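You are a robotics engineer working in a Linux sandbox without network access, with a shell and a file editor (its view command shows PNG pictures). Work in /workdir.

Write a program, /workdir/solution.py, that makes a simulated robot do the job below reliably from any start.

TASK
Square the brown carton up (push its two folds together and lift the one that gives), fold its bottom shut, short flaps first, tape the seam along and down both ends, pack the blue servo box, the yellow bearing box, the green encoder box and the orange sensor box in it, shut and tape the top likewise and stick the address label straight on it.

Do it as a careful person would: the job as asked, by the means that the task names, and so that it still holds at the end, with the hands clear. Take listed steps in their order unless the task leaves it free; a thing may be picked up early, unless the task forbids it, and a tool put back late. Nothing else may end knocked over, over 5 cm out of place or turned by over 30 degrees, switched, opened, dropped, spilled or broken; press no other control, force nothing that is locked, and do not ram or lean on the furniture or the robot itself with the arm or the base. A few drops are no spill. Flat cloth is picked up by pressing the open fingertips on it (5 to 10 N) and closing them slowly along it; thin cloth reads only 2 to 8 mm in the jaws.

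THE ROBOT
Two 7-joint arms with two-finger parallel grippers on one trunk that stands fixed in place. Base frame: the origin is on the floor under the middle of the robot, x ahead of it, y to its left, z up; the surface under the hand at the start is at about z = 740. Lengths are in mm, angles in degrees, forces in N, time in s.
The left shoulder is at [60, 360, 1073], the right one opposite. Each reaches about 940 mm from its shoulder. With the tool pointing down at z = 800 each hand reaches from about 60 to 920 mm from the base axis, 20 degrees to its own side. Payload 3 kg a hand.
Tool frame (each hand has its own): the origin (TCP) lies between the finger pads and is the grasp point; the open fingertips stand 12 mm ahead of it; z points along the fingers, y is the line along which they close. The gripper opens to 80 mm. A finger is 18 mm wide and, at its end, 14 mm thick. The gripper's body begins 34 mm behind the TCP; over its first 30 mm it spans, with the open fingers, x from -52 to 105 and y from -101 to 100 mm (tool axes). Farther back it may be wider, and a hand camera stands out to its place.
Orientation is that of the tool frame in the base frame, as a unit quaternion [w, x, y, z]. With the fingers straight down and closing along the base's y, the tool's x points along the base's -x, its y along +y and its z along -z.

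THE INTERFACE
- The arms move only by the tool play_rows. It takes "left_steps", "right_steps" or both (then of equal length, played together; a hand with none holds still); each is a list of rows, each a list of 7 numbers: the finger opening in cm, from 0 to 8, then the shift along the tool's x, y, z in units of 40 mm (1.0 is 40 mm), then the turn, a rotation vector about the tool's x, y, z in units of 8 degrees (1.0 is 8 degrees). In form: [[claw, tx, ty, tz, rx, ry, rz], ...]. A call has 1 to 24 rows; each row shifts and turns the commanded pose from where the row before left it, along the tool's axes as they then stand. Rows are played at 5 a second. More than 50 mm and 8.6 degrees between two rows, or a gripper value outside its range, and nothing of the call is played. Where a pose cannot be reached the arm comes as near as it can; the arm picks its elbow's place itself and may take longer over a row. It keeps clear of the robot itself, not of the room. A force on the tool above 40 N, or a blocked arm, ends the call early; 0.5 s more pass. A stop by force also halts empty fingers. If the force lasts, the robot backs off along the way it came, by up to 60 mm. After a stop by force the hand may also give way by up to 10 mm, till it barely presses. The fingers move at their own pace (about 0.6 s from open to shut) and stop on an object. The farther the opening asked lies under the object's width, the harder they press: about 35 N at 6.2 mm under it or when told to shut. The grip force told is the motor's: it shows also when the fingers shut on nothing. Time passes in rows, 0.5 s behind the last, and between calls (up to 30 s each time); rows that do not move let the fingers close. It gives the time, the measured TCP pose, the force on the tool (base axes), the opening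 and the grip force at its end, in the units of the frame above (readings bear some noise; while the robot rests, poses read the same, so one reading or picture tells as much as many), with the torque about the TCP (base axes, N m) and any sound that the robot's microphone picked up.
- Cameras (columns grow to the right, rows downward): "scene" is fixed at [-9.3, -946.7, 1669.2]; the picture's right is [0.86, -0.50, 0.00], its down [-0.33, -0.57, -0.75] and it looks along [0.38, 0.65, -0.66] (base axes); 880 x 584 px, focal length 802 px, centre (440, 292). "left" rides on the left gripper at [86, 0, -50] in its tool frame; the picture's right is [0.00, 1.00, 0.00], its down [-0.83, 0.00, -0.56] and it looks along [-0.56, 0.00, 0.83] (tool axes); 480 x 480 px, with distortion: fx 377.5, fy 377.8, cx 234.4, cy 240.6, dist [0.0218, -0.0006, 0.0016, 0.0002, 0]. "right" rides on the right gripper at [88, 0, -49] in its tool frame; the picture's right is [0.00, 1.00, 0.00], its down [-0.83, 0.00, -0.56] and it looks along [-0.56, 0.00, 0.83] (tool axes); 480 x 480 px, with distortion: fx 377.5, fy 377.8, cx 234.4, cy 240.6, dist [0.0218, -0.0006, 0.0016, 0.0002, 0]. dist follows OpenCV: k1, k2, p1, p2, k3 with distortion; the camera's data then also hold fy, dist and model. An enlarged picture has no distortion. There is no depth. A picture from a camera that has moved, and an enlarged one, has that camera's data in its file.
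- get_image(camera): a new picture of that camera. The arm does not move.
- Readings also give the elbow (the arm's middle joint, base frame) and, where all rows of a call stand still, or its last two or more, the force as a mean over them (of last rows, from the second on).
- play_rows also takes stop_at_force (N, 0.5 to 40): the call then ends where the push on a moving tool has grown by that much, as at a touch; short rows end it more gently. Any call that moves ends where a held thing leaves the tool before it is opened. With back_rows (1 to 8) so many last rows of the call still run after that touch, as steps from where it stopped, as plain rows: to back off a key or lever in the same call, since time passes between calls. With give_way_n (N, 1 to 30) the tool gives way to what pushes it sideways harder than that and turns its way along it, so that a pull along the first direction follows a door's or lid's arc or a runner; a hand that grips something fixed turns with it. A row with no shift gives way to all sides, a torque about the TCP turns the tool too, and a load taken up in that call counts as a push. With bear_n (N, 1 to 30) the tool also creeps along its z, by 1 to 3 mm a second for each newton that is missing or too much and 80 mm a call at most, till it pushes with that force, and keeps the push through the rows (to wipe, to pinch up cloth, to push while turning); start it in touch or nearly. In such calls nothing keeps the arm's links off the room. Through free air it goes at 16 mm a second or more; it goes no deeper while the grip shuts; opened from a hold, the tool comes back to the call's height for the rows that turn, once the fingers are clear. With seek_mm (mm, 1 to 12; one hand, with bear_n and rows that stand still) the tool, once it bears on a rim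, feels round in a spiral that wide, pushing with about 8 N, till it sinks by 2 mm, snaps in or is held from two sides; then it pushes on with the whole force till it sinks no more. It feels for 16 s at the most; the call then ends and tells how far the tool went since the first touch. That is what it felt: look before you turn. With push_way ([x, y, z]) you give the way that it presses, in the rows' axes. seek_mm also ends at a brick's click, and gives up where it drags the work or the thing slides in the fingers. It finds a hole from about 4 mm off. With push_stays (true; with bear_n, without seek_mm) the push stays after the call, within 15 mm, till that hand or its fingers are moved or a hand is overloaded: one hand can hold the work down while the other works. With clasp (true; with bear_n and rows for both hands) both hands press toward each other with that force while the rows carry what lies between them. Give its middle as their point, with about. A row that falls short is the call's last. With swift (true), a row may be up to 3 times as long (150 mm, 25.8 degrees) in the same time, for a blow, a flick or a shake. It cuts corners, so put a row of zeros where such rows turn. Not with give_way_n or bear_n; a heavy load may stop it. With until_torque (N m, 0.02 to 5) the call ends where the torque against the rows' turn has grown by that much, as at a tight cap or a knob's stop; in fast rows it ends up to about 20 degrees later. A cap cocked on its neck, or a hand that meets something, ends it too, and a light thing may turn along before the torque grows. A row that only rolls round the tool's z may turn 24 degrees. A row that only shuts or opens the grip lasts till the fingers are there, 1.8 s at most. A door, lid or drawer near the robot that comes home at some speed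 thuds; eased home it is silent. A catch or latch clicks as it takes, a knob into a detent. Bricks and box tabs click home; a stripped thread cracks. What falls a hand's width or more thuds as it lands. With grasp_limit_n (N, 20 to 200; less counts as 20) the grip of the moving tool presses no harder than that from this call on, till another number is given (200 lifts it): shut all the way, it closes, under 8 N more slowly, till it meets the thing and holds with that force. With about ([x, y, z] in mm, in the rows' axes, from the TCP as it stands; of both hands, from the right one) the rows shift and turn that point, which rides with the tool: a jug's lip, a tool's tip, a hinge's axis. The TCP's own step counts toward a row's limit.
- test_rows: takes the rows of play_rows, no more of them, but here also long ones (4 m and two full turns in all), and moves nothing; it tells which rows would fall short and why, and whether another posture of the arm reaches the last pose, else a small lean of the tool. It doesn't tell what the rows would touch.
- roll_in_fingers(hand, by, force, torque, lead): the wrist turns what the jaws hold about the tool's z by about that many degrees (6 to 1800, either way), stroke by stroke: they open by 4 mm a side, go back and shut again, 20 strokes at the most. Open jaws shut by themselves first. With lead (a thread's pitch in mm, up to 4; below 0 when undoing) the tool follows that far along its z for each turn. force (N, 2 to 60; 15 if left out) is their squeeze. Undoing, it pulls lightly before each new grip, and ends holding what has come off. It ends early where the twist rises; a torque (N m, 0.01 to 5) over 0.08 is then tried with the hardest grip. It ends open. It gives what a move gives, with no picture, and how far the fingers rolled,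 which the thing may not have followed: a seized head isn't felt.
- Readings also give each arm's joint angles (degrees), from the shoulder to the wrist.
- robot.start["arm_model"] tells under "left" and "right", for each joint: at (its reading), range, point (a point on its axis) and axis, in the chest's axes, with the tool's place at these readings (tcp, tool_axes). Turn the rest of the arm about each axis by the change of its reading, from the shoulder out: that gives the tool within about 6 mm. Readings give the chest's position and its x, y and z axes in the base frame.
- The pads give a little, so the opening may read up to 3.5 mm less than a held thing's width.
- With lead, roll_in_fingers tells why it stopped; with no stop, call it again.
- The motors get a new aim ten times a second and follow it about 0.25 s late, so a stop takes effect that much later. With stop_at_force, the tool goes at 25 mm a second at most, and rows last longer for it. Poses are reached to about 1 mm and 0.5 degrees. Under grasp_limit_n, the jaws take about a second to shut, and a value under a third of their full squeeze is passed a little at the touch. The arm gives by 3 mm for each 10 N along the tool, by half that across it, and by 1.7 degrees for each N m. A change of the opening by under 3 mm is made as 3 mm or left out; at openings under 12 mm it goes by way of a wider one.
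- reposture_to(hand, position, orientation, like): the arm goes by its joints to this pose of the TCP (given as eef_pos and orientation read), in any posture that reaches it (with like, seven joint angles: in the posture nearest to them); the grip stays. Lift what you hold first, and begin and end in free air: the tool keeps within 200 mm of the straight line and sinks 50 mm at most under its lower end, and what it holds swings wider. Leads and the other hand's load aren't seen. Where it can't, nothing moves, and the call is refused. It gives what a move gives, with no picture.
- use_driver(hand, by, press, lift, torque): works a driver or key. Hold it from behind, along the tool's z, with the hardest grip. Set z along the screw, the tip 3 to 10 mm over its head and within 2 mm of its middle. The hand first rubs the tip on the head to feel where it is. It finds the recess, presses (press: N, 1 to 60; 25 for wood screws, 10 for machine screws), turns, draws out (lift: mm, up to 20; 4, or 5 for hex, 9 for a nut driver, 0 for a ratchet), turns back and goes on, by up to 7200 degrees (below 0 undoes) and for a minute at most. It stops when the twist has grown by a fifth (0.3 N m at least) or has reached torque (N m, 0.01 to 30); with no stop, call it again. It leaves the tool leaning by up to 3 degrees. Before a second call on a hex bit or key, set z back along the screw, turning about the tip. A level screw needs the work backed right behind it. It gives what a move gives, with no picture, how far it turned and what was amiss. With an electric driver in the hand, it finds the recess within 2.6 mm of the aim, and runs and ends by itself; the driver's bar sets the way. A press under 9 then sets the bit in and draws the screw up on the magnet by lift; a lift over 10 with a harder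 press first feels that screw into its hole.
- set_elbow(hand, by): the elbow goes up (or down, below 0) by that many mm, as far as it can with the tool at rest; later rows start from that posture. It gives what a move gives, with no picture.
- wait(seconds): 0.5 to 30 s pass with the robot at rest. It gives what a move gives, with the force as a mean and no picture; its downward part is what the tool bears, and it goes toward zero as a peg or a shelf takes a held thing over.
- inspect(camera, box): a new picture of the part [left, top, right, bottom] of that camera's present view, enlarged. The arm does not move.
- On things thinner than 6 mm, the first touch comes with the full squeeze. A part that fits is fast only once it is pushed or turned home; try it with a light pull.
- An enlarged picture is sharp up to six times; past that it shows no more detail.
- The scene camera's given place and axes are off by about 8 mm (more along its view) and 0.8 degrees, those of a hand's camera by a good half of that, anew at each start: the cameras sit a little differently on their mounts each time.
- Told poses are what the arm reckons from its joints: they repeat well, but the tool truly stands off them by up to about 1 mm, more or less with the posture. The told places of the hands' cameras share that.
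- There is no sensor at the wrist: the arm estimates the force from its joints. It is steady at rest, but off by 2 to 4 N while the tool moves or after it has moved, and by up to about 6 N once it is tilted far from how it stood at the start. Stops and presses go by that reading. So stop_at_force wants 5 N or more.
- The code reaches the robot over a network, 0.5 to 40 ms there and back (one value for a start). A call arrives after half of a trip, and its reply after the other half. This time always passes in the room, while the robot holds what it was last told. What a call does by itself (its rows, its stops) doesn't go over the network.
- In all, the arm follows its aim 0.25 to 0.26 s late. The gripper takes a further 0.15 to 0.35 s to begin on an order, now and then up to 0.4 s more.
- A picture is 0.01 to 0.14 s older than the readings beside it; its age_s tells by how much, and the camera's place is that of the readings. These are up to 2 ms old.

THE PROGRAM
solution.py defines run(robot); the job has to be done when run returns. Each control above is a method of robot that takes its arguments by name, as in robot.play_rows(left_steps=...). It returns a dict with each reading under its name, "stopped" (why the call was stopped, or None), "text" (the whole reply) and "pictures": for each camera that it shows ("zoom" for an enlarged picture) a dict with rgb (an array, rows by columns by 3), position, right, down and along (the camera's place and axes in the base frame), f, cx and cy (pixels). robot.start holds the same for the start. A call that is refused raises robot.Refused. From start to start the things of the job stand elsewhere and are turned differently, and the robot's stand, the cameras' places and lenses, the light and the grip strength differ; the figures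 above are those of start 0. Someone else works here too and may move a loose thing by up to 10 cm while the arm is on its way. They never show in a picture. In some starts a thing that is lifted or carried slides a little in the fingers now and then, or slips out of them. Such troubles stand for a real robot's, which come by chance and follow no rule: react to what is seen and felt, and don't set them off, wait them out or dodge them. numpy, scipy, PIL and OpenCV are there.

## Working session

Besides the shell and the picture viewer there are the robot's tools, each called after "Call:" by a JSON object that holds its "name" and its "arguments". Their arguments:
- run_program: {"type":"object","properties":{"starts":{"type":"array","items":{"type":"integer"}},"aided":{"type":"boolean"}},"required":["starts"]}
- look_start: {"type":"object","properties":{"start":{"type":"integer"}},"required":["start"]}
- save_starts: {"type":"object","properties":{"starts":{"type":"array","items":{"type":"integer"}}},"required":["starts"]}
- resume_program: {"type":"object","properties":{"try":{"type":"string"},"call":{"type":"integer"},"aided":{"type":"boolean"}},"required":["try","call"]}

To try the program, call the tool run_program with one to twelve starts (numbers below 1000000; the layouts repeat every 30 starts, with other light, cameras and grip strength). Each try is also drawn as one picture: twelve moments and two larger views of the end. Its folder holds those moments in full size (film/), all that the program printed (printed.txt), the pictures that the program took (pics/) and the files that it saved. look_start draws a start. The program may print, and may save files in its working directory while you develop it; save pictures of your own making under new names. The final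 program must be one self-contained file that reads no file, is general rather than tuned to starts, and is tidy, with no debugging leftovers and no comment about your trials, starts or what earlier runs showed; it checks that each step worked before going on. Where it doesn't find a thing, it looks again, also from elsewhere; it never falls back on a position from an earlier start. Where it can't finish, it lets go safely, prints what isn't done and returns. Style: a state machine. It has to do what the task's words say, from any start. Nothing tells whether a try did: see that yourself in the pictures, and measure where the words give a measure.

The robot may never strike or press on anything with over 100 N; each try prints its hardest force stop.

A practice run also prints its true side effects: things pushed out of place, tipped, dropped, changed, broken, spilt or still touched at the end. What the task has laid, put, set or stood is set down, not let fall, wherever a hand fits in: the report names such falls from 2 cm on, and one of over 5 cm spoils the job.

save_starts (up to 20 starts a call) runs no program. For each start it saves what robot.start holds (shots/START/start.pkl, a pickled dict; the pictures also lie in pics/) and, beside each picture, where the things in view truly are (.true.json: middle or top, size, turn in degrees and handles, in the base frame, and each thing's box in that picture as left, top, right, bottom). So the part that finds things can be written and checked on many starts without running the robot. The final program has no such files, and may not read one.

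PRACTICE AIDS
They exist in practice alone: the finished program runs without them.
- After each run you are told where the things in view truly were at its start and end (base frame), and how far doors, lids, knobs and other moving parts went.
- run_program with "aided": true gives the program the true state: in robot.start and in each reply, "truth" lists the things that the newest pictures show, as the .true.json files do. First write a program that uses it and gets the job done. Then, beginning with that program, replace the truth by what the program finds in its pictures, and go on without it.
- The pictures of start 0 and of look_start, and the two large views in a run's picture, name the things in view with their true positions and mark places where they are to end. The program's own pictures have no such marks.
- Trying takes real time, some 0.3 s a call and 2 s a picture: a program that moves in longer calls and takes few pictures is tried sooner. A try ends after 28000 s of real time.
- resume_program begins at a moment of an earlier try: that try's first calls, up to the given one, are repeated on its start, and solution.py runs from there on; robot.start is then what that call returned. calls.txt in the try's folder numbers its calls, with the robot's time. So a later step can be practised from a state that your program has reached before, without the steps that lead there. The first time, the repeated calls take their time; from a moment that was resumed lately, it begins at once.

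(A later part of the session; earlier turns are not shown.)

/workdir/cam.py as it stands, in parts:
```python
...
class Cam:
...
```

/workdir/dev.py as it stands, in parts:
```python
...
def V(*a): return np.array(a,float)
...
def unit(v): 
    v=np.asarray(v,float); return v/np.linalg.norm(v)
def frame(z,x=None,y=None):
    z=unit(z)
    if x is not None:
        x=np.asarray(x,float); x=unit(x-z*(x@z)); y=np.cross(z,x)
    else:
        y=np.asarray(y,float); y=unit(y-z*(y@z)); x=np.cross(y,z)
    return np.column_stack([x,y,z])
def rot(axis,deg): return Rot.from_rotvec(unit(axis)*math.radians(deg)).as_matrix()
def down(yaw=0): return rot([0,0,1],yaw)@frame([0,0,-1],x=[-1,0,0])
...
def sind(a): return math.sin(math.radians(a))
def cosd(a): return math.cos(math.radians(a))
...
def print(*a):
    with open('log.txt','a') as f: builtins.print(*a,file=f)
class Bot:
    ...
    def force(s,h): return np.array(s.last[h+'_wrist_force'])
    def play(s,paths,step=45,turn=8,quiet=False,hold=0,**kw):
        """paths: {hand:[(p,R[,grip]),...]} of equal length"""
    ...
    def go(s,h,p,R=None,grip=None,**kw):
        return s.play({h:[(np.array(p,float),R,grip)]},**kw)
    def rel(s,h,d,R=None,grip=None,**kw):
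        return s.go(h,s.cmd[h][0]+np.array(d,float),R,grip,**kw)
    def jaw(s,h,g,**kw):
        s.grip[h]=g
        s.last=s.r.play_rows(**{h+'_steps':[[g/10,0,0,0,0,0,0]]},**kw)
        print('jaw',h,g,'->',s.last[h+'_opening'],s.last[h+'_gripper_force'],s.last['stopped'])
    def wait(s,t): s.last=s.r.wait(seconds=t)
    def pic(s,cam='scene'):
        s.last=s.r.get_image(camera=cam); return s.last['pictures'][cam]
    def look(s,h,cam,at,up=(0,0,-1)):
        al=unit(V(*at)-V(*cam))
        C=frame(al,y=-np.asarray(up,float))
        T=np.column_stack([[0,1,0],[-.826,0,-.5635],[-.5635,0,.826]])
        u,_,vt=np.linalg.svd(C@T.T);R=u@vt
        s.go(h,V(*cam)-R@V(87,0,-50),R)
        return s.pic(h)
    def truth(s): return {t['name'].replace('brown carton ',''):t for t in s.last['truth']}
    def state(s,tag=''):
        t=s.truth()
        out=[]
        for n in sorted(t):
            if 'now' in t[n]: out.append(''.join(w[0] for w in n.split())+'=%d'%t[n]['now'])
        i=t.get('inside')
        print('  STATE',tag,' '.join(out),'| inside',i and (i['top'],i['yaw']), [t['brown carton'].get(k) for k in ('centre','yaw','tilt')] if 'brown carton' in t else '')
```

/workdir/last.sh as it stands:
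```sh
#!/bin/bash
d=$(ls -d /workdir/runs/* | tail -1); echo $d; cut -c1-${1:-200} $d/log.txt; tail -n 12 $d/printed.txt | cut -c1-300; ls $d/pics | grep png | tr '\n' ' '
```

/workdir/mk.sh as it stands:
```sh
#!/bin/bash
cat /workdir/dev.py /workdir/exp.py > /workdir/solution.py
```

View /workdir/m.png

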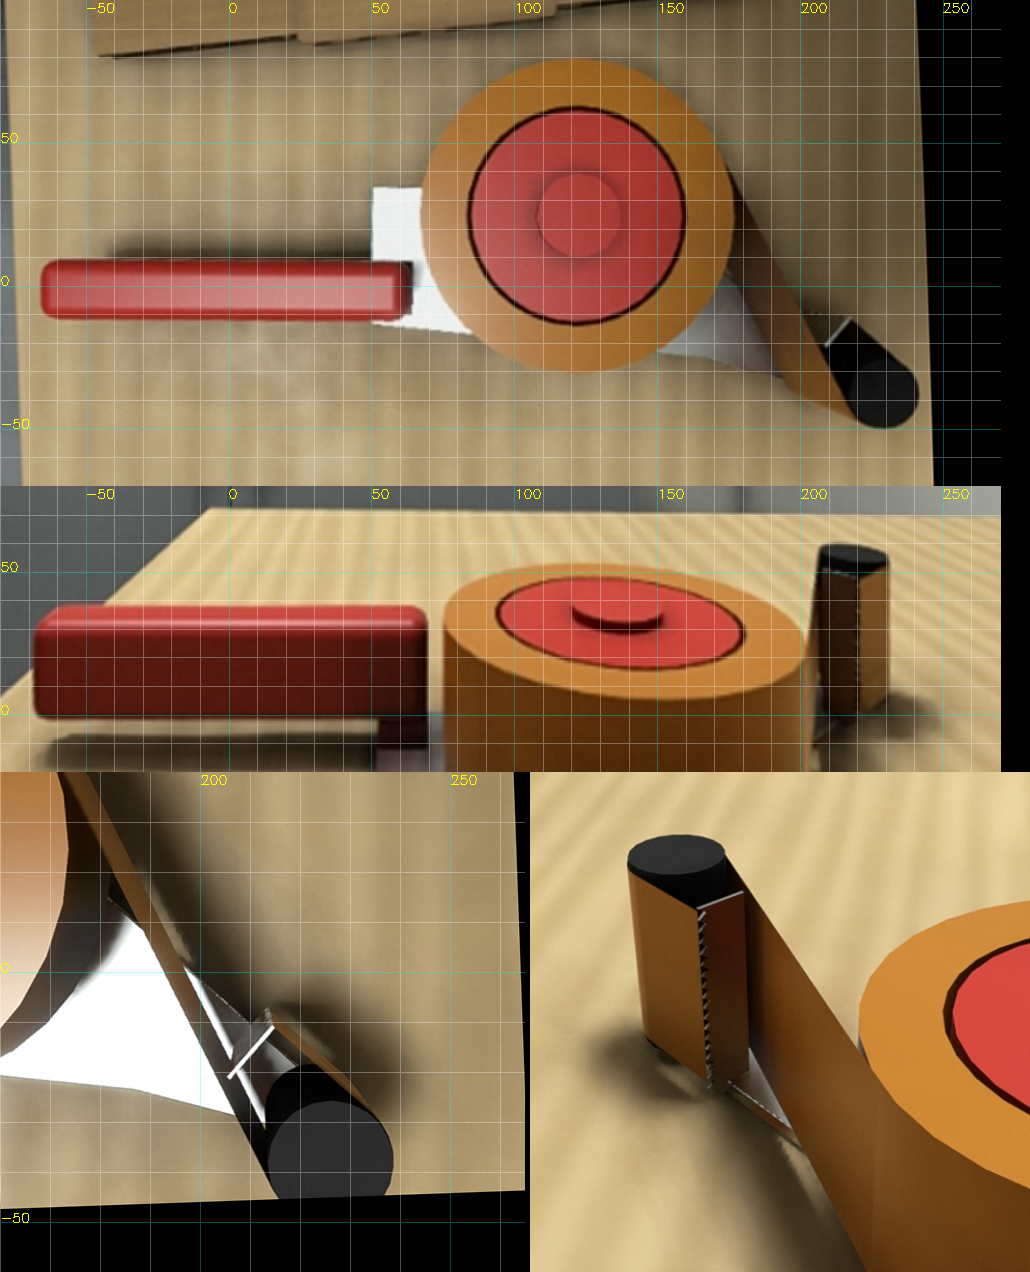

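```bash
cd /workdir
cat > exp.py <<'E'
GRIP=40
ROLLER=V(-(227-GRIP),-37,0)
def gunR(s,n_up,phi):
    # tool orientation: moving along s on a surface with outward normal n_up
    gx=-n_up*cosd(phi)+s*sind(phi); gy=-n_up*sind(phi)-s*cosd(phi)
    return np.column_stack([-gx,gy,np.cross(-gx,gy)])
def run(robot):
    b=Bot(robot)
    t=b.truth()['red tape gun']; yaw=t['yaw']; gx=V(cosd(yaw),sind(yaw),0)
    p=V(*t['handles'][0])+gx*GRIP
    b.go('right',p+Z*100,down(yaw),grip=60)
    b.go('right',p+Z*0,step=25,hold=1)
    b.jaw('right',0)
    b.rel('right',Z*30,step=10,hold=3)
    b.pic(); print(b.truth().get('red tape gun'))
    b.rel('right',Z*200,hold=3); print(b.last['right_wrist_torque'])
    s=-X
    def at(c,phi):
        R=gunR(s,Z,phi); return c-R@ROLLER,R
    c=V(480,-300,753+12.5)
    b.go('right',*at(c+Z*60,-30),hold=2); print(b.last['right_wrist_torque'])
    b.look('left',(400,0,900),(420,-300,800))
    b.pic(); print(b.truth().get('red tape gun'))
    b.go('right',*at(c+Z*15,-30),hold=2)
    b.go('right',*at(c-Z*15,-30),stop_at_force=5)
    b.rel('right',-Z*2,hold=3); print(b.last['right_wrist_torque'])
    for i in range(4):
        b.rel('right',s*30,step=10,hold=3); print(b.last['right_wrist_torque']); b.state()
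    b.pic('left'); b.pic()
    print(b.last['truth'])
E
./mk.sh
```

```text
(no output)
```

Call:
{"name": "run_program", "arguments": {"starts": [0], "aided": true}}

```text
start 0: the program ran to its end; ended at 27 s after 19 calls; force stops 0; side effects: sp gun is still touched; picture: runs/008_start0/film.png
truly, at the start (base frame, mm): blue servo box middle [451.0, 172.0, 769.0], turned -107.0 degrees; brown carton inside top [358.0, -162.0, 823.0], turned -86.0 degrees; yellow bearing box middle [423.0, 81.0, 763.0], turned -107.0 degrees; green encoder box middle [368.0, 197.0, 766.0], turned -107.0 degrees; orange sensor box middle [341.0, 106.0, 767.0], turned -107.0 degrees; address label middle [556.0, 138.0, 815.0], turned -76.0 degrees; label feeder middle [600.0, 149.0, 777.0], turned -76.0 degrees; picking board middle [391.0, 143.0, 744.0], turned -107.0 degrees; brown carton back top flap middle [506.0, -312.0, 751.0], turned to 0.0 degrees (shut 90.0, open 0.0); brown carton right top flap middle [504.0, -342.0, 745.0], turned to -0.0 degrees (shut 90.0, open 0.0); brown carton back wall middle [415.0, -318.0, 751.0], turned to 178.0 degrees (shut 90.0, open 0.0); brown carton right wall middle [417.0, -349.0, 745.0], turned to 2.0 degrees (shut 90.0, open 0.0); carton leaflet middle [782.0, -169.0, 873.0], turned -86.0 degrees; red tape gun middle [435.0, -515.0, 769.0], turned -2.0 degrees; brown carton front top flap middle [494.0, -152.0, 742.0], turned to 0.0 degrees (shut 90.0, open 0.0); brown carton left top flap middle [488.0, -122.0, 748.0], turned to 0.0 degrees (shut 90.0, open 0.0)
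truly, at the end (base frame, mm): brown carton middle [403.0, -159.0, 746.0], turned -86.0 degrees; brown carton inside top [359.0, -165.0, 827.0], turned -86.0 degrees; yellow bearing box middle [423.0, 81.0, 763.0], turned -107.0 degrees; green encoder box middle [368.0, 197.0, 766.0], turned -107.0 degrees; orange sensor box middle [341.0, 106.0, 767.0], turned -107.0 degrees; address label middle [556.0, 138.0, 815.0], turned -76.0 degrees; red tape gun middle [341.0, -300.0, 912.0], turned 1.0 degrees; brown carton left wall middle [401.0, -129.0, 753.0], turned to 2.0 degrees (shut 90.0, open 0.0); brown carton left top flap middle [488.0, -123.0, 753.0], turned to 0.0 degrees (shut 90.0, open 0.0); brown carton left bottom flap middle [314.0, -136.0, 753.0], turned to 0.0 degrees (shut 90.0, open 0.0); brown carton front top flap middle [494.0, -152.0, 746.0], turned to 0.0 degrees (shut 90.0, open 0.0); brown carton back bottom flap middle [324.0, -326.0, 749.0], turned to 0.0 degrees (shut 90.0, open 0.0); brown carton front bottom flap middle [312.0, -166.0, 746.0], turned to -0.0 degrees (shut 90.0, open 0.0); brown carton right bottom flap middle [330.0, -355.0, 742.0], turned to 0.0 degrees (shut 90.0, open 0.0); brown carton back wall middle [415.0, -319.0, 749.0], turned to 178.0 degrees (shut 90.0, open 0.0); brown carton back top flap middle [506.0, -312.0, 749.0], turned to 0.4 degrees (shut 90.0, open 0.0)
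truly, parts that move: brown carton back top flap turns from 90 (shut) to 0 (open) degrees: 0 at the start, 0 to 0.4 on the way, 0.4 at the end; brown carton right top flap turns from 90 (shut) to 0 (open) degrees: -0 at the start, -0 to -0 on the way, 0 at the end; brown carton back wall turns from 90 (shut) to 0 (open) degrees: 178 at the start, 178 to 178 on the way, 178 at the end; brown carton right wall turns from 90 (shut) to 0 (open) degrees: 2 at the start, 2 to 2 on the way, 2 at the end; brown carton front top flap turns from 90 (shut) to 0 (open) degrees: 0 at the start, 0 to 0 on the way, 0 at the end; brown carton left top flap turns from 90 (shut) to 0 (open) degrees: 0 at the start, 0 to 0 on the way, 0 at the end; brown carton right bottom flap turns from 90 (shut) to 0 (open) degrees: -0 at the start, -0 to -0 on the way, 0 at the end; brown carton back bottom flap turns from 90 (shut) to 0 (open) degrees: 0 at the start, 0 to 0 on the way, 0 at the end
```

```bash
cd /workdir; ./last.sh; cat > lm.sh <<'E'
#!/bin/bash
# montage of the last N pictures of the last run (hand cameras turned upright)
d=$(ls -d /workdir/runs/* | tail -1); n=${1:-4}; shift
python3 - $d $n "$@" <<'P'
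import sys,glob,json
from PIL import Image, ImageDraw
d,n=sys.argv[1],int(sys.argv[2]); H=int(sys.argv[3]) if len(sys.argv)>3 else 420
fs=[f for f in sorted(glob.glob(d+'/pics/*.png')) if not f.split('/')[-1].startswith('000')][-n:]
ims=[]
for f in fs:
    i=Image.open(f).convert('RGB'); j=json.load(open(f[:-4]+'.json'))
    if j['down'][2]>0.2: i=i.rotate(180)
    elif abs(j['right'][2])>0.7: i=i.rotate(90 if j['right'][2]>0 else -90,expand=True)
    i=i.resize((int(i.width*H/i.height),H),Image.LANCZOS); ImageDraw.Draw(i).text((3,3),f.split('/')[-1],fill=(255,255,0)); ims.append(i)
rows=[[]]
for i in ims:
    if sum(k.width for k in rows[-1])+i.width>1500: rows.append([])
    rows[-1].append(i)
M=Image.new('RGB',(max(sum(k.width for k in r) for r in rows),H*len(rows)))
for y,r in enumerate(rows):
    x=0
    for i in r: M.paste(i,(x,y*H)); x+=i.width
M.save('/workdir/m.png')
P
E
chmod +x lm.sh; ./lm.sh 5
```

```text
/workdir/runs/008_start0
2.2 r [ 381.  -530.4  869. ] err [-0.2 -0.2 -0.5] 0.3 F [ 0.   0.7 -1.3] op 60.0 q [-13  -6 -16 163  -4  23 -24]
3.7 r [ 381.  -530.4  769. ] err [-0.6 -0.   0. ] 0.2 F [ 0.8  0.2 -1.5] op 60.0 q [-19  16  -4 160  18   4 -40]
jaw right 0 -> 21.8 35.2 None
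7.1 r [ 381.  -530.4  799. ] err [-0.8 -0.2 -0.7] 0.2 F [ 0.6  1.4 -5.1] op 21.8 q [-12  10 -13 161  12  10 -34]
{'name': 'red tape gun', 'centre': [435.0, -515.0, 798.0], 'size': [307.0, 125.0, 58.0], 'yaw': -2.0, 'tilt': 0, 'foot_top_z': [768.0, 828.0], 'handles': [[341.0, -529.0, 799.0]]}
9.3 r [ 381.  -530.4  999. ] err [-0.3 -0.6 -0.2] 0.3 F [ 0.3  1.7 -3.1] op 21.8 q [-13 -28 -16 157 -10  50 -19]
[-0.29, 0.41, -0.06]
12.8 r [ 418.5 -300.  1005.9] err [ 0.5 -0.4 -0.6] 0.2 F [-1.2 -2.5 -2.8] op 21.8 q [ -2   3 -23 149  68 102  -4]
[-0.57, 0.06, -0.5]
15.8 l [406.6 -99.3 912.9] err [-0.1 -0.6 -0.3] 0.3 F [2.2 0.8 1.5] op 80.0 q [  32   15   24  132   78   13 -106]
{'name': 'red tape gun', 'centre': [461.0, -301.0, 967.0], 'size': [307.0, 125.0, 58.0], 'yaw': 1.0, 'tilt': 90, 'foot_top_z': [803.0, 1131.0], 'handles': [[399.0, -301.0, 1039.0]]}
17.0 r [ 418.5 -300.   960.9] err [ 0.3  0.2 -0.4] 0.2 F [-1.5 -2.5 -1.4] op 21.8 q [ -2  12 -22 147  69 102 -11]
  stopped: stopped in row 1 (right hand): the force on the tool changed by as much as was asked; the commanded pose now lies on the row's line, as far along as t
18.3 r [ 418.5 -300.   930.9] err [ 0.7 -0.2 18.8] 0.4 F [-1.8 -2.2 -0.6] op 21.8 q [ -2  14 -22 147  70 102 -13]
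19.7 r [ 419.2 -300.2  947.7] err [-0.2  0.   1.3] 0.4 F [-2.6 -2.2  5.1] op 21.8 q [ -2  14 -22 146  70 102 -13]
[-0.37, -0.13, -0.37]
21.4 r [ 389.2 -300.2  947.7] err [-0.5  0.1  1.4] 0.4 F [-3.2 -3.5  2.8] op 21.8 q [ -3  11 -23 151  67 102 -15]
[-0.27, -0.22, -0.74]
  STATE  bbf=0 btf=0 bw=178 fbf=0 ftf=0 lbf=0 ltf=0 lw=2 rbf=0 rtf=0 rw=2 | inside ([359.0, -165.0, 827.0], -86.0) 
23.1 r [ 359.2 -300.2  947.7] err [-0.2  0.1  1.6] 0.4 F [-2.7 -2.4  3.2] op 21.8 q [ -4   8 -24 156  64 101 -17]
[-0.4, -0.17, -0.68]
  STATE  bbf=0 btf=0 bw=178 fbf=0 ftf=0 lbf=0 ltf=0 lw=2 rbf=0 rtf=0 rw=2 | inside ([359.0, -165.0, 827.0], -86.0) 
24.9 r [ 329.2 -300.2  947.7] err [-0.6  0.2  1.6] 0.3 F [-0.5 -2.9  4.8] op 21.8 q [ -5   5 -25 160  61 100 -18]
[-0.42, -0.34, -0.58]
  STATE  bbf=0 btf=0 bw=178 fbf=0 ftf=0 lbf=0 ltf=0 lw=2 rbf=0 rtf=0 rw=2 | inside ([359.0, -165.0, 827.0], -86.0) 
26.6 r [ 299.2 -300.2  947.7] err [-0.7  0.1  1.7] 0.4 F [-0.4 -4.5  4.3] op 21.8 q [ -7   2 -27 164  57  98 -19]
[-0.39, -0.43, -0.36]
  STATE  bbf=0 btf=0 bw=178 fbf=0 ftf=0 lbf=0 ltf=0 lw=2 rbf=0 rw=2 | inside ([359.0, -165.0, 827.0], -86.0) 
[{'name': 'brown carton inside', 'top': [359.0, -165.0, 827.0], 'size': [208.0, 148.0], 'yaw': -86.0}, {'name': 'yellow bearing box', 'centre': [423.0, 81.0, 763.0], 'size': [52.0, 52.0, 28.0], 'yaw':
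000_left.png 000_right.png 000_scene.png 006_scene.png 011_left.png 012_scene.png 022_left.png 023_scene.png 
```

View /workdir/m.png

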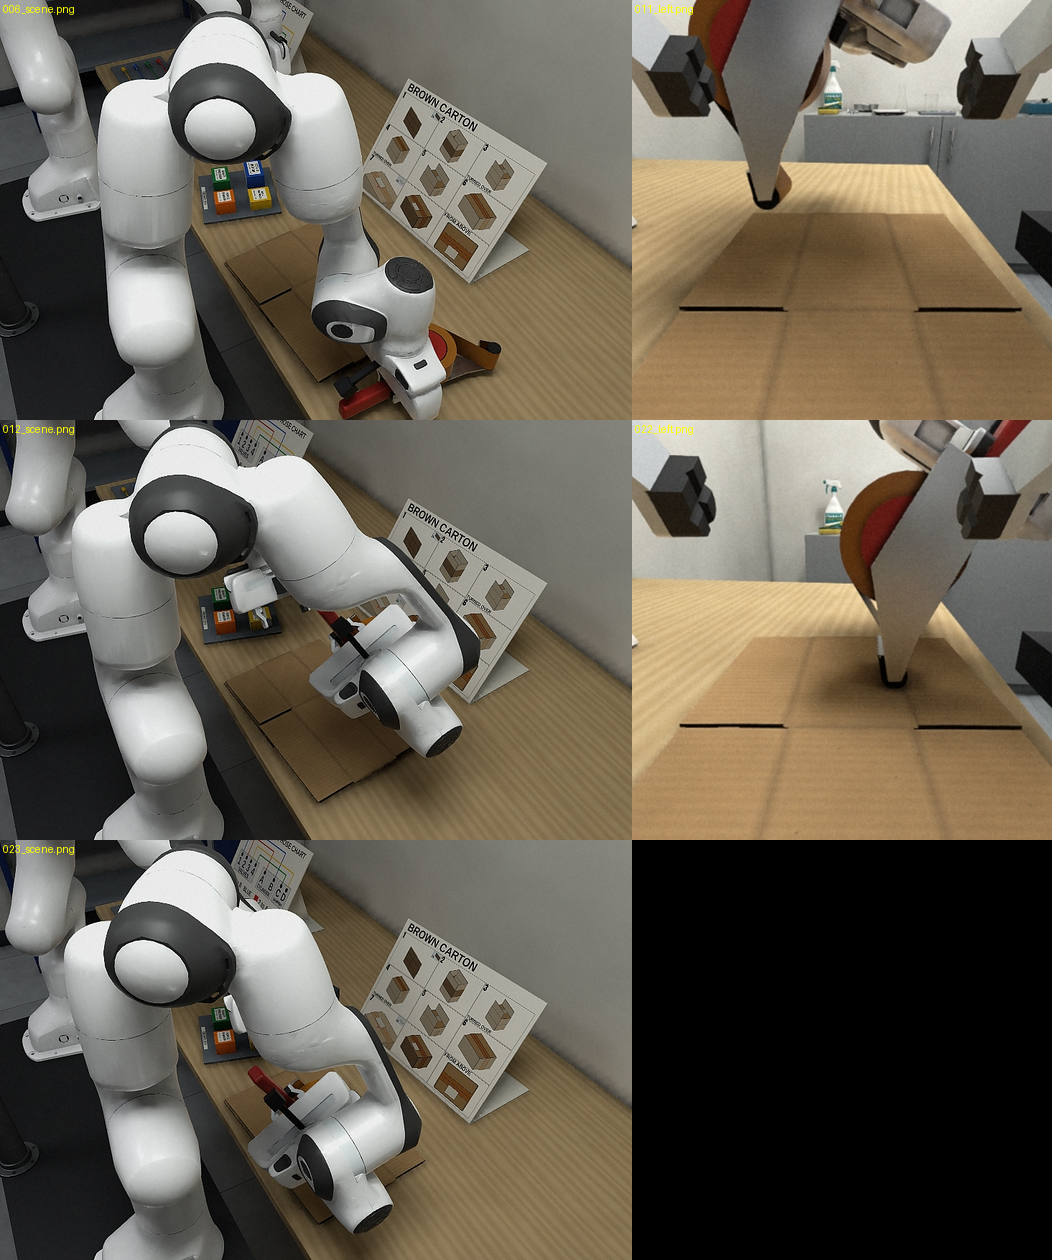

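```bash
cd /workdir
cat > kin.py <<'E'
import numpy as np, pickle
from scipy.spatial.transform import Rotation as Rot
M=pickle.load(open('/workdir/shots/0/start.pkl','rb'))['arm_model']
CH=np.array([0,0,1073.])
def rod(a,t):
    K=np.array([[0,-a[2],a[1]],[a[2],0,-a[0]],[-a[1],a[0],0]]); return np.eye(3)+np.sin(t)*K+(1-np.cos(t))*K@K
def fk(h,q):
    m=M[h]; R=np.eye(3); t=np.zeros(3); P=[];A=[]
    for i in range(7):
        a=np.array(m['axis'][i]);a/=np.linalg.norm(a); p=np.array(m['point'][i])
        P.append(R@p+t+CH);A.append(R@a)
        Ri=rod(a,np.radians(q[i]-m['at'][i])); t=t+R@(p-Ri@p); R=R@Ri
    return R@np.array(m['tcp'])+t+CH, R@np.array(m['tool_axes']).T, np.array(P),np.array(A)
LO,HI=np.array(M['right']['range']).T
def ik(h,p,R,q,it=60,null=0.0,qref=None):
    q=np.array(q,float)
    for k in range(it):
        p1,R1,P,A=fk(h,q)
        e=np.r_[(p-p1)/300,Rot.from_matrix(R@R1.T).as_rotvec()]
        if np.linalg.norm(e)<1e-4 and (k>8 or not null): break
        J=np.r_[np.cross(A,p1-P).T/300,A.T]
        Ji=J.T@np.linalg.inv(J@J.T+1e-4*np.eye(6))
        dq=Ji@e
        if null:
            g=-((q-(LO+HI)/2)/((HI-LO)/2))**7
            if qref is not None: g+= -np.radians(q-qref)*.3
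            dq+=(np.eye(7)-Ji@J)@g*null
        dq*=min(1,.3/np.abs(dq).max())
        q=np.clip(q+np.degrees(dq),LO,HI)
    p1,R1,P,A=fk(h,q)
    return q,np.linalg.norm(p-p1)+np.degrees(np.linalg.norm(Rot.from_matrix(R@R1.T).as_rotvec()))
HOME={'left':[12,-7,5,135,1,51,16],'right':[1,-7,3,129,0,58,4]}
def follow(h,poses,q=None,show=True,null=.05):
    q=np.array(HOME[h] if q is None else q,float); out=[]
    for p,R in poses:
        p0,R0,_,_=fk(h,q); rv=Rot.from_matrix(R0.T@R).as_rotvec()
        n=int(max(1,np.linalg.norm(p-p0)/40,np.degrees(np.linalg.norm(rv))/8)); 
        for i in range(1,n+1): q,e=ik(h,p0+(p-p0)*i/n,R0@Rot.from_rotvec(rv*i/n).as_matrix(),q,null=null)
        P=fk(h,q)[2]
        if show: print(h[0],np.round(p).astype(int),'q',np.round(q).astype(int),'margin %d'%np.minimum(q-LO,HI-q).min(),'err %.1f'%e,'elbow',np.round(P[3]).astype(int),'wrist',np.round(P[5]).astype(int))
        out.append(q)
    return out
E
cat > exp.py <<'E'
def run(robot):
    b=Bot(robot)
    b.go('left',[450,100,1000]); b.go('right',[450,-300,1000])
    t=b.truth(); yaw=t['inside']['yaw']
    u=V(cosd(yaw),sind(yaw),0); w=np.cross(Z,u)
    B=V(*t['right wall']['pivot']); mid=B-30*u; mid[2]=752
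    b.go('right',mid+Z*30,down(yaw+90),grip=80)
    b.go('right',mid+Z*9.5,down(yaw+90),step=10)
    b.go('right',V(430,-200,b.cmd['right'][0][2]),down(0),step=10,turn=3)
    b.rel('right',[0,0,100])
    b.pic(); b.state()
    t=b.truth(); B=V(*t['right wall']['pivot']); C=V(*t['back wall']['pivot']); u=C-B; u[2]=0; u=unit(u); w=np.cross(Z,u)
    A=B-220*u
    print(A,B,C,u)
    RL=frame(-Z,x=-u); RR=rot(w,4)@frame(-Z,x=-u)
    pl=A-u*12; pl[2]=754
    pr=C+u*16; pr[2]=755
    b.play({'left':[(pl+Z*80-u*4,RL,60)],'right':[(pr+Z*80,RR,60)]})
    b.play({'left':[(pl-u*4,RL),(pl+u*3,RL)],'right':[(pr,RR),(pr,RR)]},step=20)
    b.go('right',pr-u*20,stop_at_force=8); b.state()
    p0=b.cmd['right'][0]-u*4
    b.go('right',p0,hold=2); print(b.force('left')); b.state()
    def arc(th): return p0+160*((cosd(th)-cosd(2))*u+(sind(th)-sind(2))*Z)+u*min(3,max(0,th-8)/3)
    for th in (4,6,8,12,20,35,55,35,20):
        b.go('right',arc(th),step=8,hold=1); print(b.force('left')); b.state(th)
    b.rel('right',u*15); b.state('released')
    b.rel('right',Z*80); b.wait(1); b.state('released')
    b.pic(); b.state(); print(b.truth().get('back wall'),b.truth().get('right wall'))
E
./mk.sh
```

```text
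(no output)
```

Call:
{"name": "run_program", "arguments": {"starts": [0], "aided": true}}

```text
start 0: the program ran to its end; ended at 30 s after 24 calls; force stops 1, the hardest at 46 N; side effects: none; picture: runs/009_start0/film.png
truly, at the start (base frame, mm): blue servo box middle [451.0, 172.0, 769.0], turned -107.0 degrees; brown carton inside top [358.0, -162.0, 823.0], turned -86.0 degrees; yellow bearing box middle [423.0, 81.0, 763.0], turned -107.0 degrees; green encoder box middle [368.0, 197.0, 766.0], turned -107.0 degrees; orange sensor box middle [341.0, 106.0, 767.0], turned -107.0 degrees; address label middle [556.0, 138.0, 815.0], turned -76.0 degrees; label feeder middle [600.0, 149.0, 777.0], turned -76.0 degrees; picking board middle [391.0, 143.0, 744.0], turned -107.0 degrees; brown carton back top flap middle [506.0, -312.0, 751.0], turned to 0.0 degrees (shut 90.0, open 0.0); brown carton right top flap middle [504.0, -342.0, 745.0], turned to -0.0 degrees (shut 90.0, open 0.0); brown carton back wall middle [415.0, -318.0, 751.0], turned to 178.0 degrees (shut 90.0, open 0.0); brown carton right wall middle [417.0, -349.0, 745.0], turned to 2.0 degrees (shut 90.0, open 0.0); carton leaflet middle [782.0, -169.0, 873.0], turned -86.0 degrees; red tape gun middle [435.0, -515.0, 769.0], turned -2.0 degrees; brown carton front top flap middle [494.0, -152.0, 742.0], turned to 0.0 degrees (shut 90.0, open 0.0); brown carton left top flap middle [488.0, -122.0, 748.0], turned to 0.0 degrees (shut 90.0, open 0.0)
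truly, at the end (base frame, mm): blue servo box middle [451.0, 172.0, 769.0], turned -107.0 degrees; brown carton inside top [382.0, -115.0, 824.0], turned -89.0 degrees; yellow bearing box middle [423.0, 81.0, 763.0], turned -107.0 degrees; green encoder box middle [368.0, 197.0, 766.0], turned -107.0 degrees; orange sensor box middle [341.0, 106.0, 767.0], turned -107.0 degrees; address label middle [556.0, 138.0, 815.0], turned -76.0 degrees; brown carton left wall middle [426.0, -84.0, 748.0], turned to 2.0 degrees (shut 90.0, open 0.0); brown carton left bottom flap middle [338.0, -86.0, 748.0], turned to 0.2 degrees (shut 90.0, open 0.0); brown carton left top flap middle [513.0, -83.0, 748.0], turned to 0.2 degrees (shut 90.0, open 0.0); picking board middle [391.0, 143.0, 744.0], turned -107.0 degrees; brown carton front bottom flap middle [335.0, -116.0, 742.0], turned to -0.0 degrees (shut 90.0, open 0.0); red tape gun middle [435.0, -515.0, 769.0], turned -2.0 degrees; brown carton right wall middle [429.0, -305.0, 745.0], turned to 2.0 degrees (shut 90.0, open 0.0); brown carton back wall middle [429.0, -274.0, 751.0], turned to 178.0 degrees (shut 90.0, open 0.0); brown carton right bottom flap middle [342.0, -306.0, 745.0], turned to -0.0 degrees (shut 90.0, open 0.0); brown carton right top flap middle [517.0, -303.0, 745.0], turned to -0.0 degrees (shut 90.0, open 0.0)
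truly, parts that move: brown carton back top flap turns from 90 (shut) to 0 (open) degrees: 0 at the start, 0 to 0 on the way, 0 at the end; brown carton right top flap turns from 90 (shut) to 0 (open) degrees: -0 at the start, -0 to -0 on the way, -0 at the end; brown carton back wall turns from 90 (shut) to 0 (open) degrees: 178 at the start, 178 to 178 on the way, 178 at the end; brown carton right wall turns from 90 (shut) to 0 (open) degrees: 2 at the start, 2 to 2 on the way, 2 at the end; brown carton front top flap turns from 90 (shut) to 0 (open) degrees: 0 at the start, 0 to 0 on the way, 0 at the end; brown carton left top flap turns from 90 (shut) to 0 (open) degrees: 0 at the start, 0 to 0.2 on the way, 0.2 at the end; brown carton left wall turns from 90 (shut) to 0 (open) degrees: 2 at the start, 2 to 2.1 on the way, 2 at the end; brown carton back bottom flap turns from 90 (shut) to 0 (open) degrees: 0 at the start, 0 to 0 on the way, 0 at the end
```

```bash
cd /workdir; ./last.sh 170 | sed 's/ q \[.*//; s/bbf.*lw=/lw=/' | tail -n +8
```

```text
  STATE  lw=2 rtf=0 rw=2 | inside ([382.0, -126.0, 823.0], -89.0) 
[424.3 -15.  743. ] [ 427. -235.  743.] [ 429. -395.  749.] [ 0. -1.  0.]
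11.2 l [424.1   1.  834. ] err [ 0.3 -0.1  0.1] 0.4 F [ 1.5 -1.4  0.2] op 60.0
11.2 r [ 429.2 -411.   835. ] err [-0.3 -0.1  0.4] 0.2 F [ 0.6  1.7 -0.6] op 60.0
12.8 l [424.1  -6.  754. ] err [-0.2 -0.3  0.2] 0.2 F [ 2.   0.4 -0.8] op 60.0
12.8 r [ 429.2 -411.   755. ] err [-0.3  0.6 -0.5] 0.1 F [ 0.4  1.9 -0.6] op 60.0
  stopped: stopped in row 1 (right hand): the force on the tool changed by as much as was asked; the commanded pose now lies on the row's line, as far along as t
14.0 r [ 429. -391.  755.] err [ -0.1 -12.4  -0.3] 0.1 F [ 0.1 -0.4 -0.5] op 60.0
  STATE  lw=2 rbf=0 rtf=0 rw=2 | inside ([381.0, -124.0, 823.0], -89.0) 
15.2 r [ 428.9 -399.4  754.7] err [-0.1 -1.9  0. ] 0.2 F [ 0.  -5.7 -0.6] op 60.0
[2.3 5.6 1.4]
  STATE  lw=2 rbf=0 rtf=0 rw=2 | inside None 
16.1 r [ 428.8 -399.1  760.3] err [ 0.2 -1.9  0.2] 0.2 F [ 0.6 -4.2 -1.2] op 60.0
[2.2 6.1 1.2]
  STATE 4 lw=2 rbf=0 rtf=0 rw=2 | inside None 
17.0 r [ 428.8 -398.6  765.8] err [-0.2 -2.1  0.1] 0.1 F [ 0.4 -3.9 -0.5] op 60.0
[2.1 7.  1.6]
  STATE 6 lw=2 rbf=0 rtf=0 rw=2 | inside None 
17.9 r [ 428.8 -397.9  771.4] err [-0.3 -2.1  0.2] 0.3 F [-0.2 -5.1  0. ] op 60.0
[1.9 7.4 1.5]
  STATE 8 lw=2 rbf=0 rtf=0 rw=2 | inside None 
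19.1 r [ 428.8 -397.3  782.4] err [-0.  -2.1  0.7] 0.1 F [ 0.8 -4.8 -2.1] op 60.0
[1.9 7.5 1.7]
  STATE 12 lw=2 rbf=0 rtf=0 rw=2 | inside None 
20.4 r [ 428.8 -392.8  803.8] err [ 0.2 -3.3  0.4] 0.2 F [ 0.7 -9.7  0. ] op 60.0
[ 1.8 10.4  1.8]
  STATE 20 bw=178 fbf=0 ftf=0 lbf=0 ltf=0 lw=2 rbf=0 rtf=0 rw=2 | inside None 
22.3 r [ 428.5 -373.6  840.9] err [ 0.9 -8.9  2.5] 0.4 F [  0.8 -26.5   5.4] op 60.0
[ 0.4 24.3  5.8]
  STATE 35 lw=2 rbf=0 rtf=0 rw=2 | inside None 
  stopped: stopped in row 3 (right hand): the force on the tool passed its limit at 46 N (the readings are from after the stop); the commanded pose is now the me
23.4 r [ 428.  -334.3  880.2] err [  1.8 -41.2 -26.6] 0.7 F [ 0.3 -0.2 -0.6] op 60.0
[ 1.5 -0.5  0.9]
  STATE 55 bw=178 fbf=0 ftf=0 lbf=0 ltf=0 lw=2 rbf=0 rtf=0 rw=2 | inside None 
24.6 r [ 428.5 -373.6  840.9] err [-0.  -0.9  0.5] 0.3 F [0.2 1.1 0.3] op 60.0
[1.6 0.  0.5]
  STATE 35 bw=178 fbf=0 ftf=0 lbf=0 ltf=0 lw=2 rbf=0 rtf=0 rw=2 | inside None 
26.5 r [ 428.8 -392.8  803.8] err [-0.2 -1.   0.3] 0.3 F [ 0.  -0.9 -0.9] op 60.0
[1.5 0.2 0.5]
  STATE 20 bw=178 fbf=0 ftf=0 lbf=0 ltf=0 lw=2 rbf=0 rtf=0 rw=2 | inside None 
27.2 r [ 429.  -407.8  803.8] err [ 0.1 -1.1  0.6] 0.3 F [ 1.4  0.8 -1.9] op 60.0
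  STATE released bw=178 fbf=0 ftf=0 lbf=0 ltf=0 lw=2 rbf=0 rtf=0 rw=2 | inside None 
28.2 r [ 429.  -407.8  883.8] err [ 0.  -2.   0.5] 0.2 F [ 1.3  0.6 -1.3] op 60.0
  STATE released bw=178 fbf=0 ftf=0 lbf=0 ltf=0 lw=2 rbf=0 rtf=0 rw=2 | inside None 
  STATE  bw=178 fbf=0 ftf=0 lbf=0 ltf=0 lw=2 rbf=0 rw=2 | inside ([382.0, -115.0, 824.0], -89.0) 
{'name': 'brown carton back wall', 'centre': [429.0, -274.0, 751.0], 'moves': 'turns', 'axis': [-1.0, -0.01, 0.0], 'pivot': [430.0, -384.0, 749.0], 'now': 178.0, 'shut_op
000_left.png 000_right.png 000_scene.png 008_scene.png 029_scene.png 
```

```bash
cd /workdir; cat > exp.py <<'E'
def run(robot):
    b=Bot(robot)
    b.go('left',[450,100,1000]); b.go('right',[450,-300,1000])
    t=b.truth(); yaw=t['inside']['yaw']
    u=V(cosd(yaw),sind(yaw),0); w=np.cross(Z,u)
    B=V(*t['right wall']['pivot']); mid=B-30*u; mid[2]=752
    b.go('right',mid+Z*30,down(yaw+90),grip=80)
    b.go('right',mid+Z*9.5,down(yaw+90),step=10)
    b.go('right',V(430,-205,b.cmd['right'][0][2]),down(0),step=10,turn=3)
    b.rel('right',[0,0,100])
    b.pic(); b.state()
    t=b.truth(); B=V(*t['right wall']['pivot']); C=V(*t['back wall']['pivot']); u=C-B; u[2]=0; u=unit(u); w=np.cross(Z,u)
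    A=B-220*u; A[2]=740
    def left(s,lam):
        R=frame(-Z*cosd(lam)+u*sind(lam),x=-u)
        return A+u*s+Z*(1.5+18*sind(lam))-R@V(-9,0,12),R
    def right(s,z,lam):
        R=frame(-Z*cosd(lam)+u*sind(lam),x=u)
        return A+u*s+Z*z-R@V(-9,0,2),R
    def up(pr): return pr[0]+Z*80,pr[1],60
    b.play({'left':[up(left(-6,0))],'right':[up(right(390,12,12))]})
    b.play({'left':[left(-6,0),left(2,0)],'right':[right(390,12,12)]*2},step=20)
    b.go('right',*right(365,12,12),stop_at_force=8); b.state()
    s0=(b.cmd['right'][0]-right(382,12,12)[0])@u; print('s0',s0)
    b.go('right',*right(382+s0-6,12,12),hold=2); print(b.force('left')); b.state()
    for th in (4,6,8,12,20,30,40,50,60,70,80,90,100,105):
        sl=np.interp(th,[2,25,60,75],[0,0,100,150]); ll=np.interp(th,[50,75],[0,22]); lr=np.interp(th,[30,90],[12,48])
        dl=max([0]+[x*cosd(ll)-h*sind(ll)-(h*cosd(ll)+x*sind(ll))/math.tan(math.radians(th)) for x,h in((43,69),(43,107))])
        pre=np.interp(th,[6,20],[6,3])
        b.play({'left':[left(2+sl,ll)],'right':[right(222+s0-pre+sl+dl+160*cosd(th),6.4+160*sind(th),lr)]},step=10,turn=4,hold=1); b.state(th)
        if np.linalg.norm(b.force('right'))>20: return
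    b.pic()
    b.rel('left',-u*25+Z*20); b.state('left off')
    for th in (110,120,130,120,110,100,90):
        b.go('right',*right(222+s0-pre+sl+dl+160*cosd(th),5+160*sind(th),lr),step=10,hold=1); b.state(th)
        b.rel('left',-u*10+Z*15,quiet=True)
    b.rel('right',u*15+Z*15); b.state('released')
    b.rel('right',Z*50); b.wait(1); b.state('released')
    b.pic(); b.state(); print(b.truth().get('back wall'),b.truth().get('right wall'))
E
./mk.sh; cat > ls.sh <<'E'
#!/bin/bash
/workdir/last.sh 400 | sed 's/ q \[.*//; s/ [a-z]*f=0//g; s/ [a-z]*f=-0//g; s/  */ /g; s/ op .*//' | cut -c1-${2:-170} | tail -n +${1:-1}
E
chmod +x ls.sh
```

```text
(no output)
```

Call:
{"name": "run_program", "arguments": {"starts": [0], "aided": true}}

```text
start 0: the program ran to its end; ended at 22 s after 17 calls; force stops 0; side effects: sp carton right is still touched; sp carton back is still touched; sp carton left is still touched; picture: runs/010_start0/film.png
truly, at the start (base frame, mm): blue servo box middle [451.0, 172.0, 769.0], turned -107.0 degrees; brown carton inside top [358.0, -162.0, 823.0], turned -86.0 degrees; yellow bearing box middle [423.0, 81.0, 763.0], turned -107.0 degrees; green encoder box middle [368.0, 197.0, 766.0], turned -107.0 degrees; orange sensor box middle [341.0, 106.0, 767.0], turned -107.0 degrees; address label middle [556.0, 138.0, 815.0], turned -76.0 degrees; label feeder middle [600.0, 149.0, 777.0], turned -76.0 degrees; picking board middle [391.0, 143.0, 744.0], turned -107.0 degrees; brown carton back top flap middle [506.0, -312.0, 751.0], turned to 0.0 degrees (shut 90.0, open 0.0); brown carton right top flap middle [504.0, -342.0, 745.0], turned to -0.0 degrees (shut 90.0, open 0.0); brown carton back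 wall middle [415.0, -318.0, 751.0], turned to 178.0 degrees (shut 90.0, open 0.0); brown carton right wall middle [417.0, -349.0, 745.0], turned to 2.0 degrees (shut 90.0, open 0.0); carton leaflet middle [782.0, -169.0, 873.0], turned -86.0 degrees; red tape gun middle [435.0, -515.0, 769.0], turned -2.0 degrees; brown carton front top flap middle [494.0, -152.0, 742.0], turned to 0.0 degrees (shut 90.0, open 0.0); brown carton left top flap middle [488.0, -122.0, 748.0], turned to 0.0 degrees (shut 90.0, open 0.0)
truly, at the end (base frame, mm): blue servo box middle [451.0, 172.0, 769.0], turned -107.0 degrees; yellow bearing box middle [423.0, 81.0, 763.0], turned -107.0 degrees; green encoder box middle [368.0, 197.0, 766.0], turned -107.0 degrees; orange sensor box middle [341.0, 106.0, 767.0], turned -107.0 degrees; address label middle [556.0, 138.0, 815.0], turned -76.0 degrees; brown carton left wall middle [428.0, -99.0, 764.0], turned to 2.1 degrees (shut 90.0, open 0.0); brown carton right wall middle [431.0, -316.0, 804.0], turned to 2.1 degrees (shut 90.0, open 0.0); brown carton back wall middle [430.0, -285.0, 805.0], turned to 178.0 degrees (shut 90.0, open 0.0); brown carton right top flap middle [518.0, -315.0, 804.0], turned to -0.0 degrees (shut 90.0, open 0.0); brown carton left bottom flap middle [340.0, -100.0, 764.0], turned to 0.0 degrees (shut 90.0, open 0.0); brown carton right bottom flap middle [343.0, -317.0, 804.0], turned to -0.0 degrees (shut 90.0, open 0.0); red tape gun middle [435.0, -515.0, 769.0], turned -2.0 degrees; brown carton back top flap middle [522.0, -284.0, 805.0], turned to 0.0 degrees (shut 90.0, open 0.0); brown carton front bottom flap middle [337.0, -131.0, 764.0], turned to 0.1 degrees (shut 90.0, open 0.0); brown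 carton back bottom flap middle [339.0, -286.0, 805.0], turned to 0.0 degrees (shut 90.0, open 0.0); picking board middle [391.0, 143.0, 744.0], turned -107.0 degrees
truly, parts that move: brown carton back top flap turns from 90 (shut) to 0 (open) degrees: 0 at the start, 0 to 0 on the way, 0 at the end; brown carton right top flap turns from 90 (shut) to 0 (open) degrees: -0 at the start, -0 to -0 on the way, -0 at the end; brown carton back wall turns from 90 (shut) to 0 (open) degrees: 178 at the start, 178 to 178 on the way, 178 at the end; brown carton right wall turns from 90 (shut) to 0 (open) degrees: 2 at the start, 2 to 2.1 on the way, 2.1 at the end; brown carton front top flap turns from 90 (shut) to 0 (open) degrees: 0 at the start, 0 to 0.1 on the way, 0.1 at the end; brown carton left top flap turns from 90 (shut) to 0 (open) degrees: 0 at the start, 0 to 0 on the way, 0 at the end; brown carton left wall turns from 90 (shut) to 0 (open) degrees: 2 at the start, 2 to 2.1 on the way, 2.1 at the end; brown carton back bottom flap turns from 90 (shut) to 0 (open) degrees: 0 at the start, 0 to 0 on the way, 0 at the end
```

```bash
cd /workdir; ./ls.sh 12 | sed 's/\[[^]]*\] err//'
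```

```text
12.7 r  [-0. -0.3 0.1] 0.1 F [ 1.1 2.4 -1.4]
 stopped: stopped in row 1 (right hand): the force on the tool changed by as much as was asked; the commanded pose now lies on the row's line, as far along as t
14.1 r  [ -0.3 -15.5 -0. ] 0.1 F [ 1. -0.5 -0.8]
 STATE bw=178 lw=2 rw=2 | inside None 
s0 -1.4807003536613412
15.2 r  [ 0.3 -3. -0.2] 0.2 F [ 0.4 -7.7 0.1]
[2. 8.2 2. ]
 STATE bw=178 lw=2 rw=2 | inside None 
16.1 l  [ 0.5 4.2 -0.9] 0.3 F [1.9 8.3 1.8]
16.1 r  [ 0.3 -2.9 -0.8] 0.2 F [ 1.6 -7.3 -0.8]
 STATE 4 bw=178 lw=2 rw=2 | inside None 
17.1 l  [ 0.5 4.4 -0.9] 0.3 F [1.7 8.5 2. ]
17.1 r  [ 0.1 -3.2 0. ] 0.2 F [ 1.2 -7.1 -0.6]
 STATE 6 bw=178 lw=2 rw=2 | inside None 
18.0 l  [ 0.5 4.3 -0.9] 0.3 F [1.7 8.6 2.3]
18.0 r  [ 0.5 -3. 0. ] 0.2 F [ 0. -5.8 -0.1]
 STATE 8 bw=178 lw=2 rw=2 | inside None 
19.1 l  [ 0.5 4.4 -0.9] 0.3 F [1.7 8.6 2. ]
19.1 r  [-0. -3.2 -0.1] 0.2 F [ 1.2 -6.7 -2.3]
 STATE 12 bw=178 lw=2 rw=2 | inside None 
20.5 l  [ 0.6 5.3 -1.1] 0.3 F [ 2. 11.4 3.9]
20.5 r  [ 0.4 -4. 0. ] 0.2 F [ 0.1 -11.9 1.1]
 STATE 20 bw=178 lw=2 rw=2 | inside None 
21.8 l  [ 1.5 10.2 -0.9] 0.8 F [ 0.7 23.4 7.5]
21.8 r  [ 0.4 -6.3 0.8] 0.4 F [ 2.2 -20.1 3.4]
 STATE 30 bw=178 lw=2 rw=2 | inside None 
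000_left.png 000_right.png 000_scene.png 008_scene.png 
```

```bash
cd /workdir; sed -i "s/'=%d'%t\[n\]\['now'\]/'=%g'%t[n]['now']/" dev.py; cat > exp.py <<'E'
def run(robot):
    b=Bot(robot)
    b.go('left',[450,100,1000]); b.go('right',[450,-300,1000])
    t=b.truth(); yaw=t['inside']['yaw']
    u=V(cosd(yaw),sind(yaw),0); w=np.cross(Z,u)
    B=V(*t['right wall']['pivot']); mid=B-30*u; mid[2]=752
    b.go('right',mid+Z*30,down(yaw+90),grip=80)
    b.go('right',mid+Z*9.5,down(yaw+90),step=10)
    b.go('right',V(430,-205,b.cmd['right'][0][2]),down(0),step=10,turn=3)
    b.rel('right',[0,0,100])
    b.pic(); b.state()
    t=b.truth(); B=V(*t['right wall']['pivot']); C=V(*t['back wall']['pivot']); u=C-B; u[2]=0; u=unit(u); w=np.cross(Z,u)
    A=B-220*u; A[2]=740
    def left(s,z,lam):
        R=frame(-Z*cosd(lam)+u*sind(lam),x=-u)
        return A+u*s+Z*z-R@V(-9,0,12),R
    def right(s,z,lam):
        R=frame(-Z*cosd(lam)-u*sind(lam),x=-u)
        return A+u*s+Z*z-R@V(9,0,12),R
    def up(pr): return pr[0]+Z*80,pr[1],60
    b.play({'left':[up(left(-6,0,0))],'right':[up(right(390,12,0))]},quiet=True)
    def th():
        t=b.truth(); return '%.1f z%d'%(t['right wall']['now'],t['back wall']['pivot'][2])
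    for zl,ll,zr,lr in ((1.5,0,2,0),(4,0,2,0),(1.5,0,9.5,0),(1.5,0,6.5,6),(4,0,6.5,6),(1.5,2,2,6)):
        b.play({'left':[left(-4,zl,ll)],'right':[right(388,zr,lr)]},step=20,quiet=True)
        out=[]
        for pre,beta in ((5,0),(10,0),(15,0),(15,1),(15,3),(15,6),(15,9),(5,0)):
            r=380-pre*.4
            b.play({'left':[left(pre*.6,zl,ll)],'right':[right(r*cosd(beta)-(zr-3)*sind(beta),zr+r*sind(beta),lr)]},step=10,quiet=True,hold=1)
            out.append('(%d,%d) F%.0f %s'%(pre,beta,(b.force('left')-b.force('right'))[1]/2,th()))
        print(zl,ll,zr,lr,' | '.join(out))
        b.play({'left':[left(-4,zl,ll)],'right':[right(388,zr,lr)]},step=20,quiet=True)
        print(th())
E
./mk.sh
```

```text
(no output)
```

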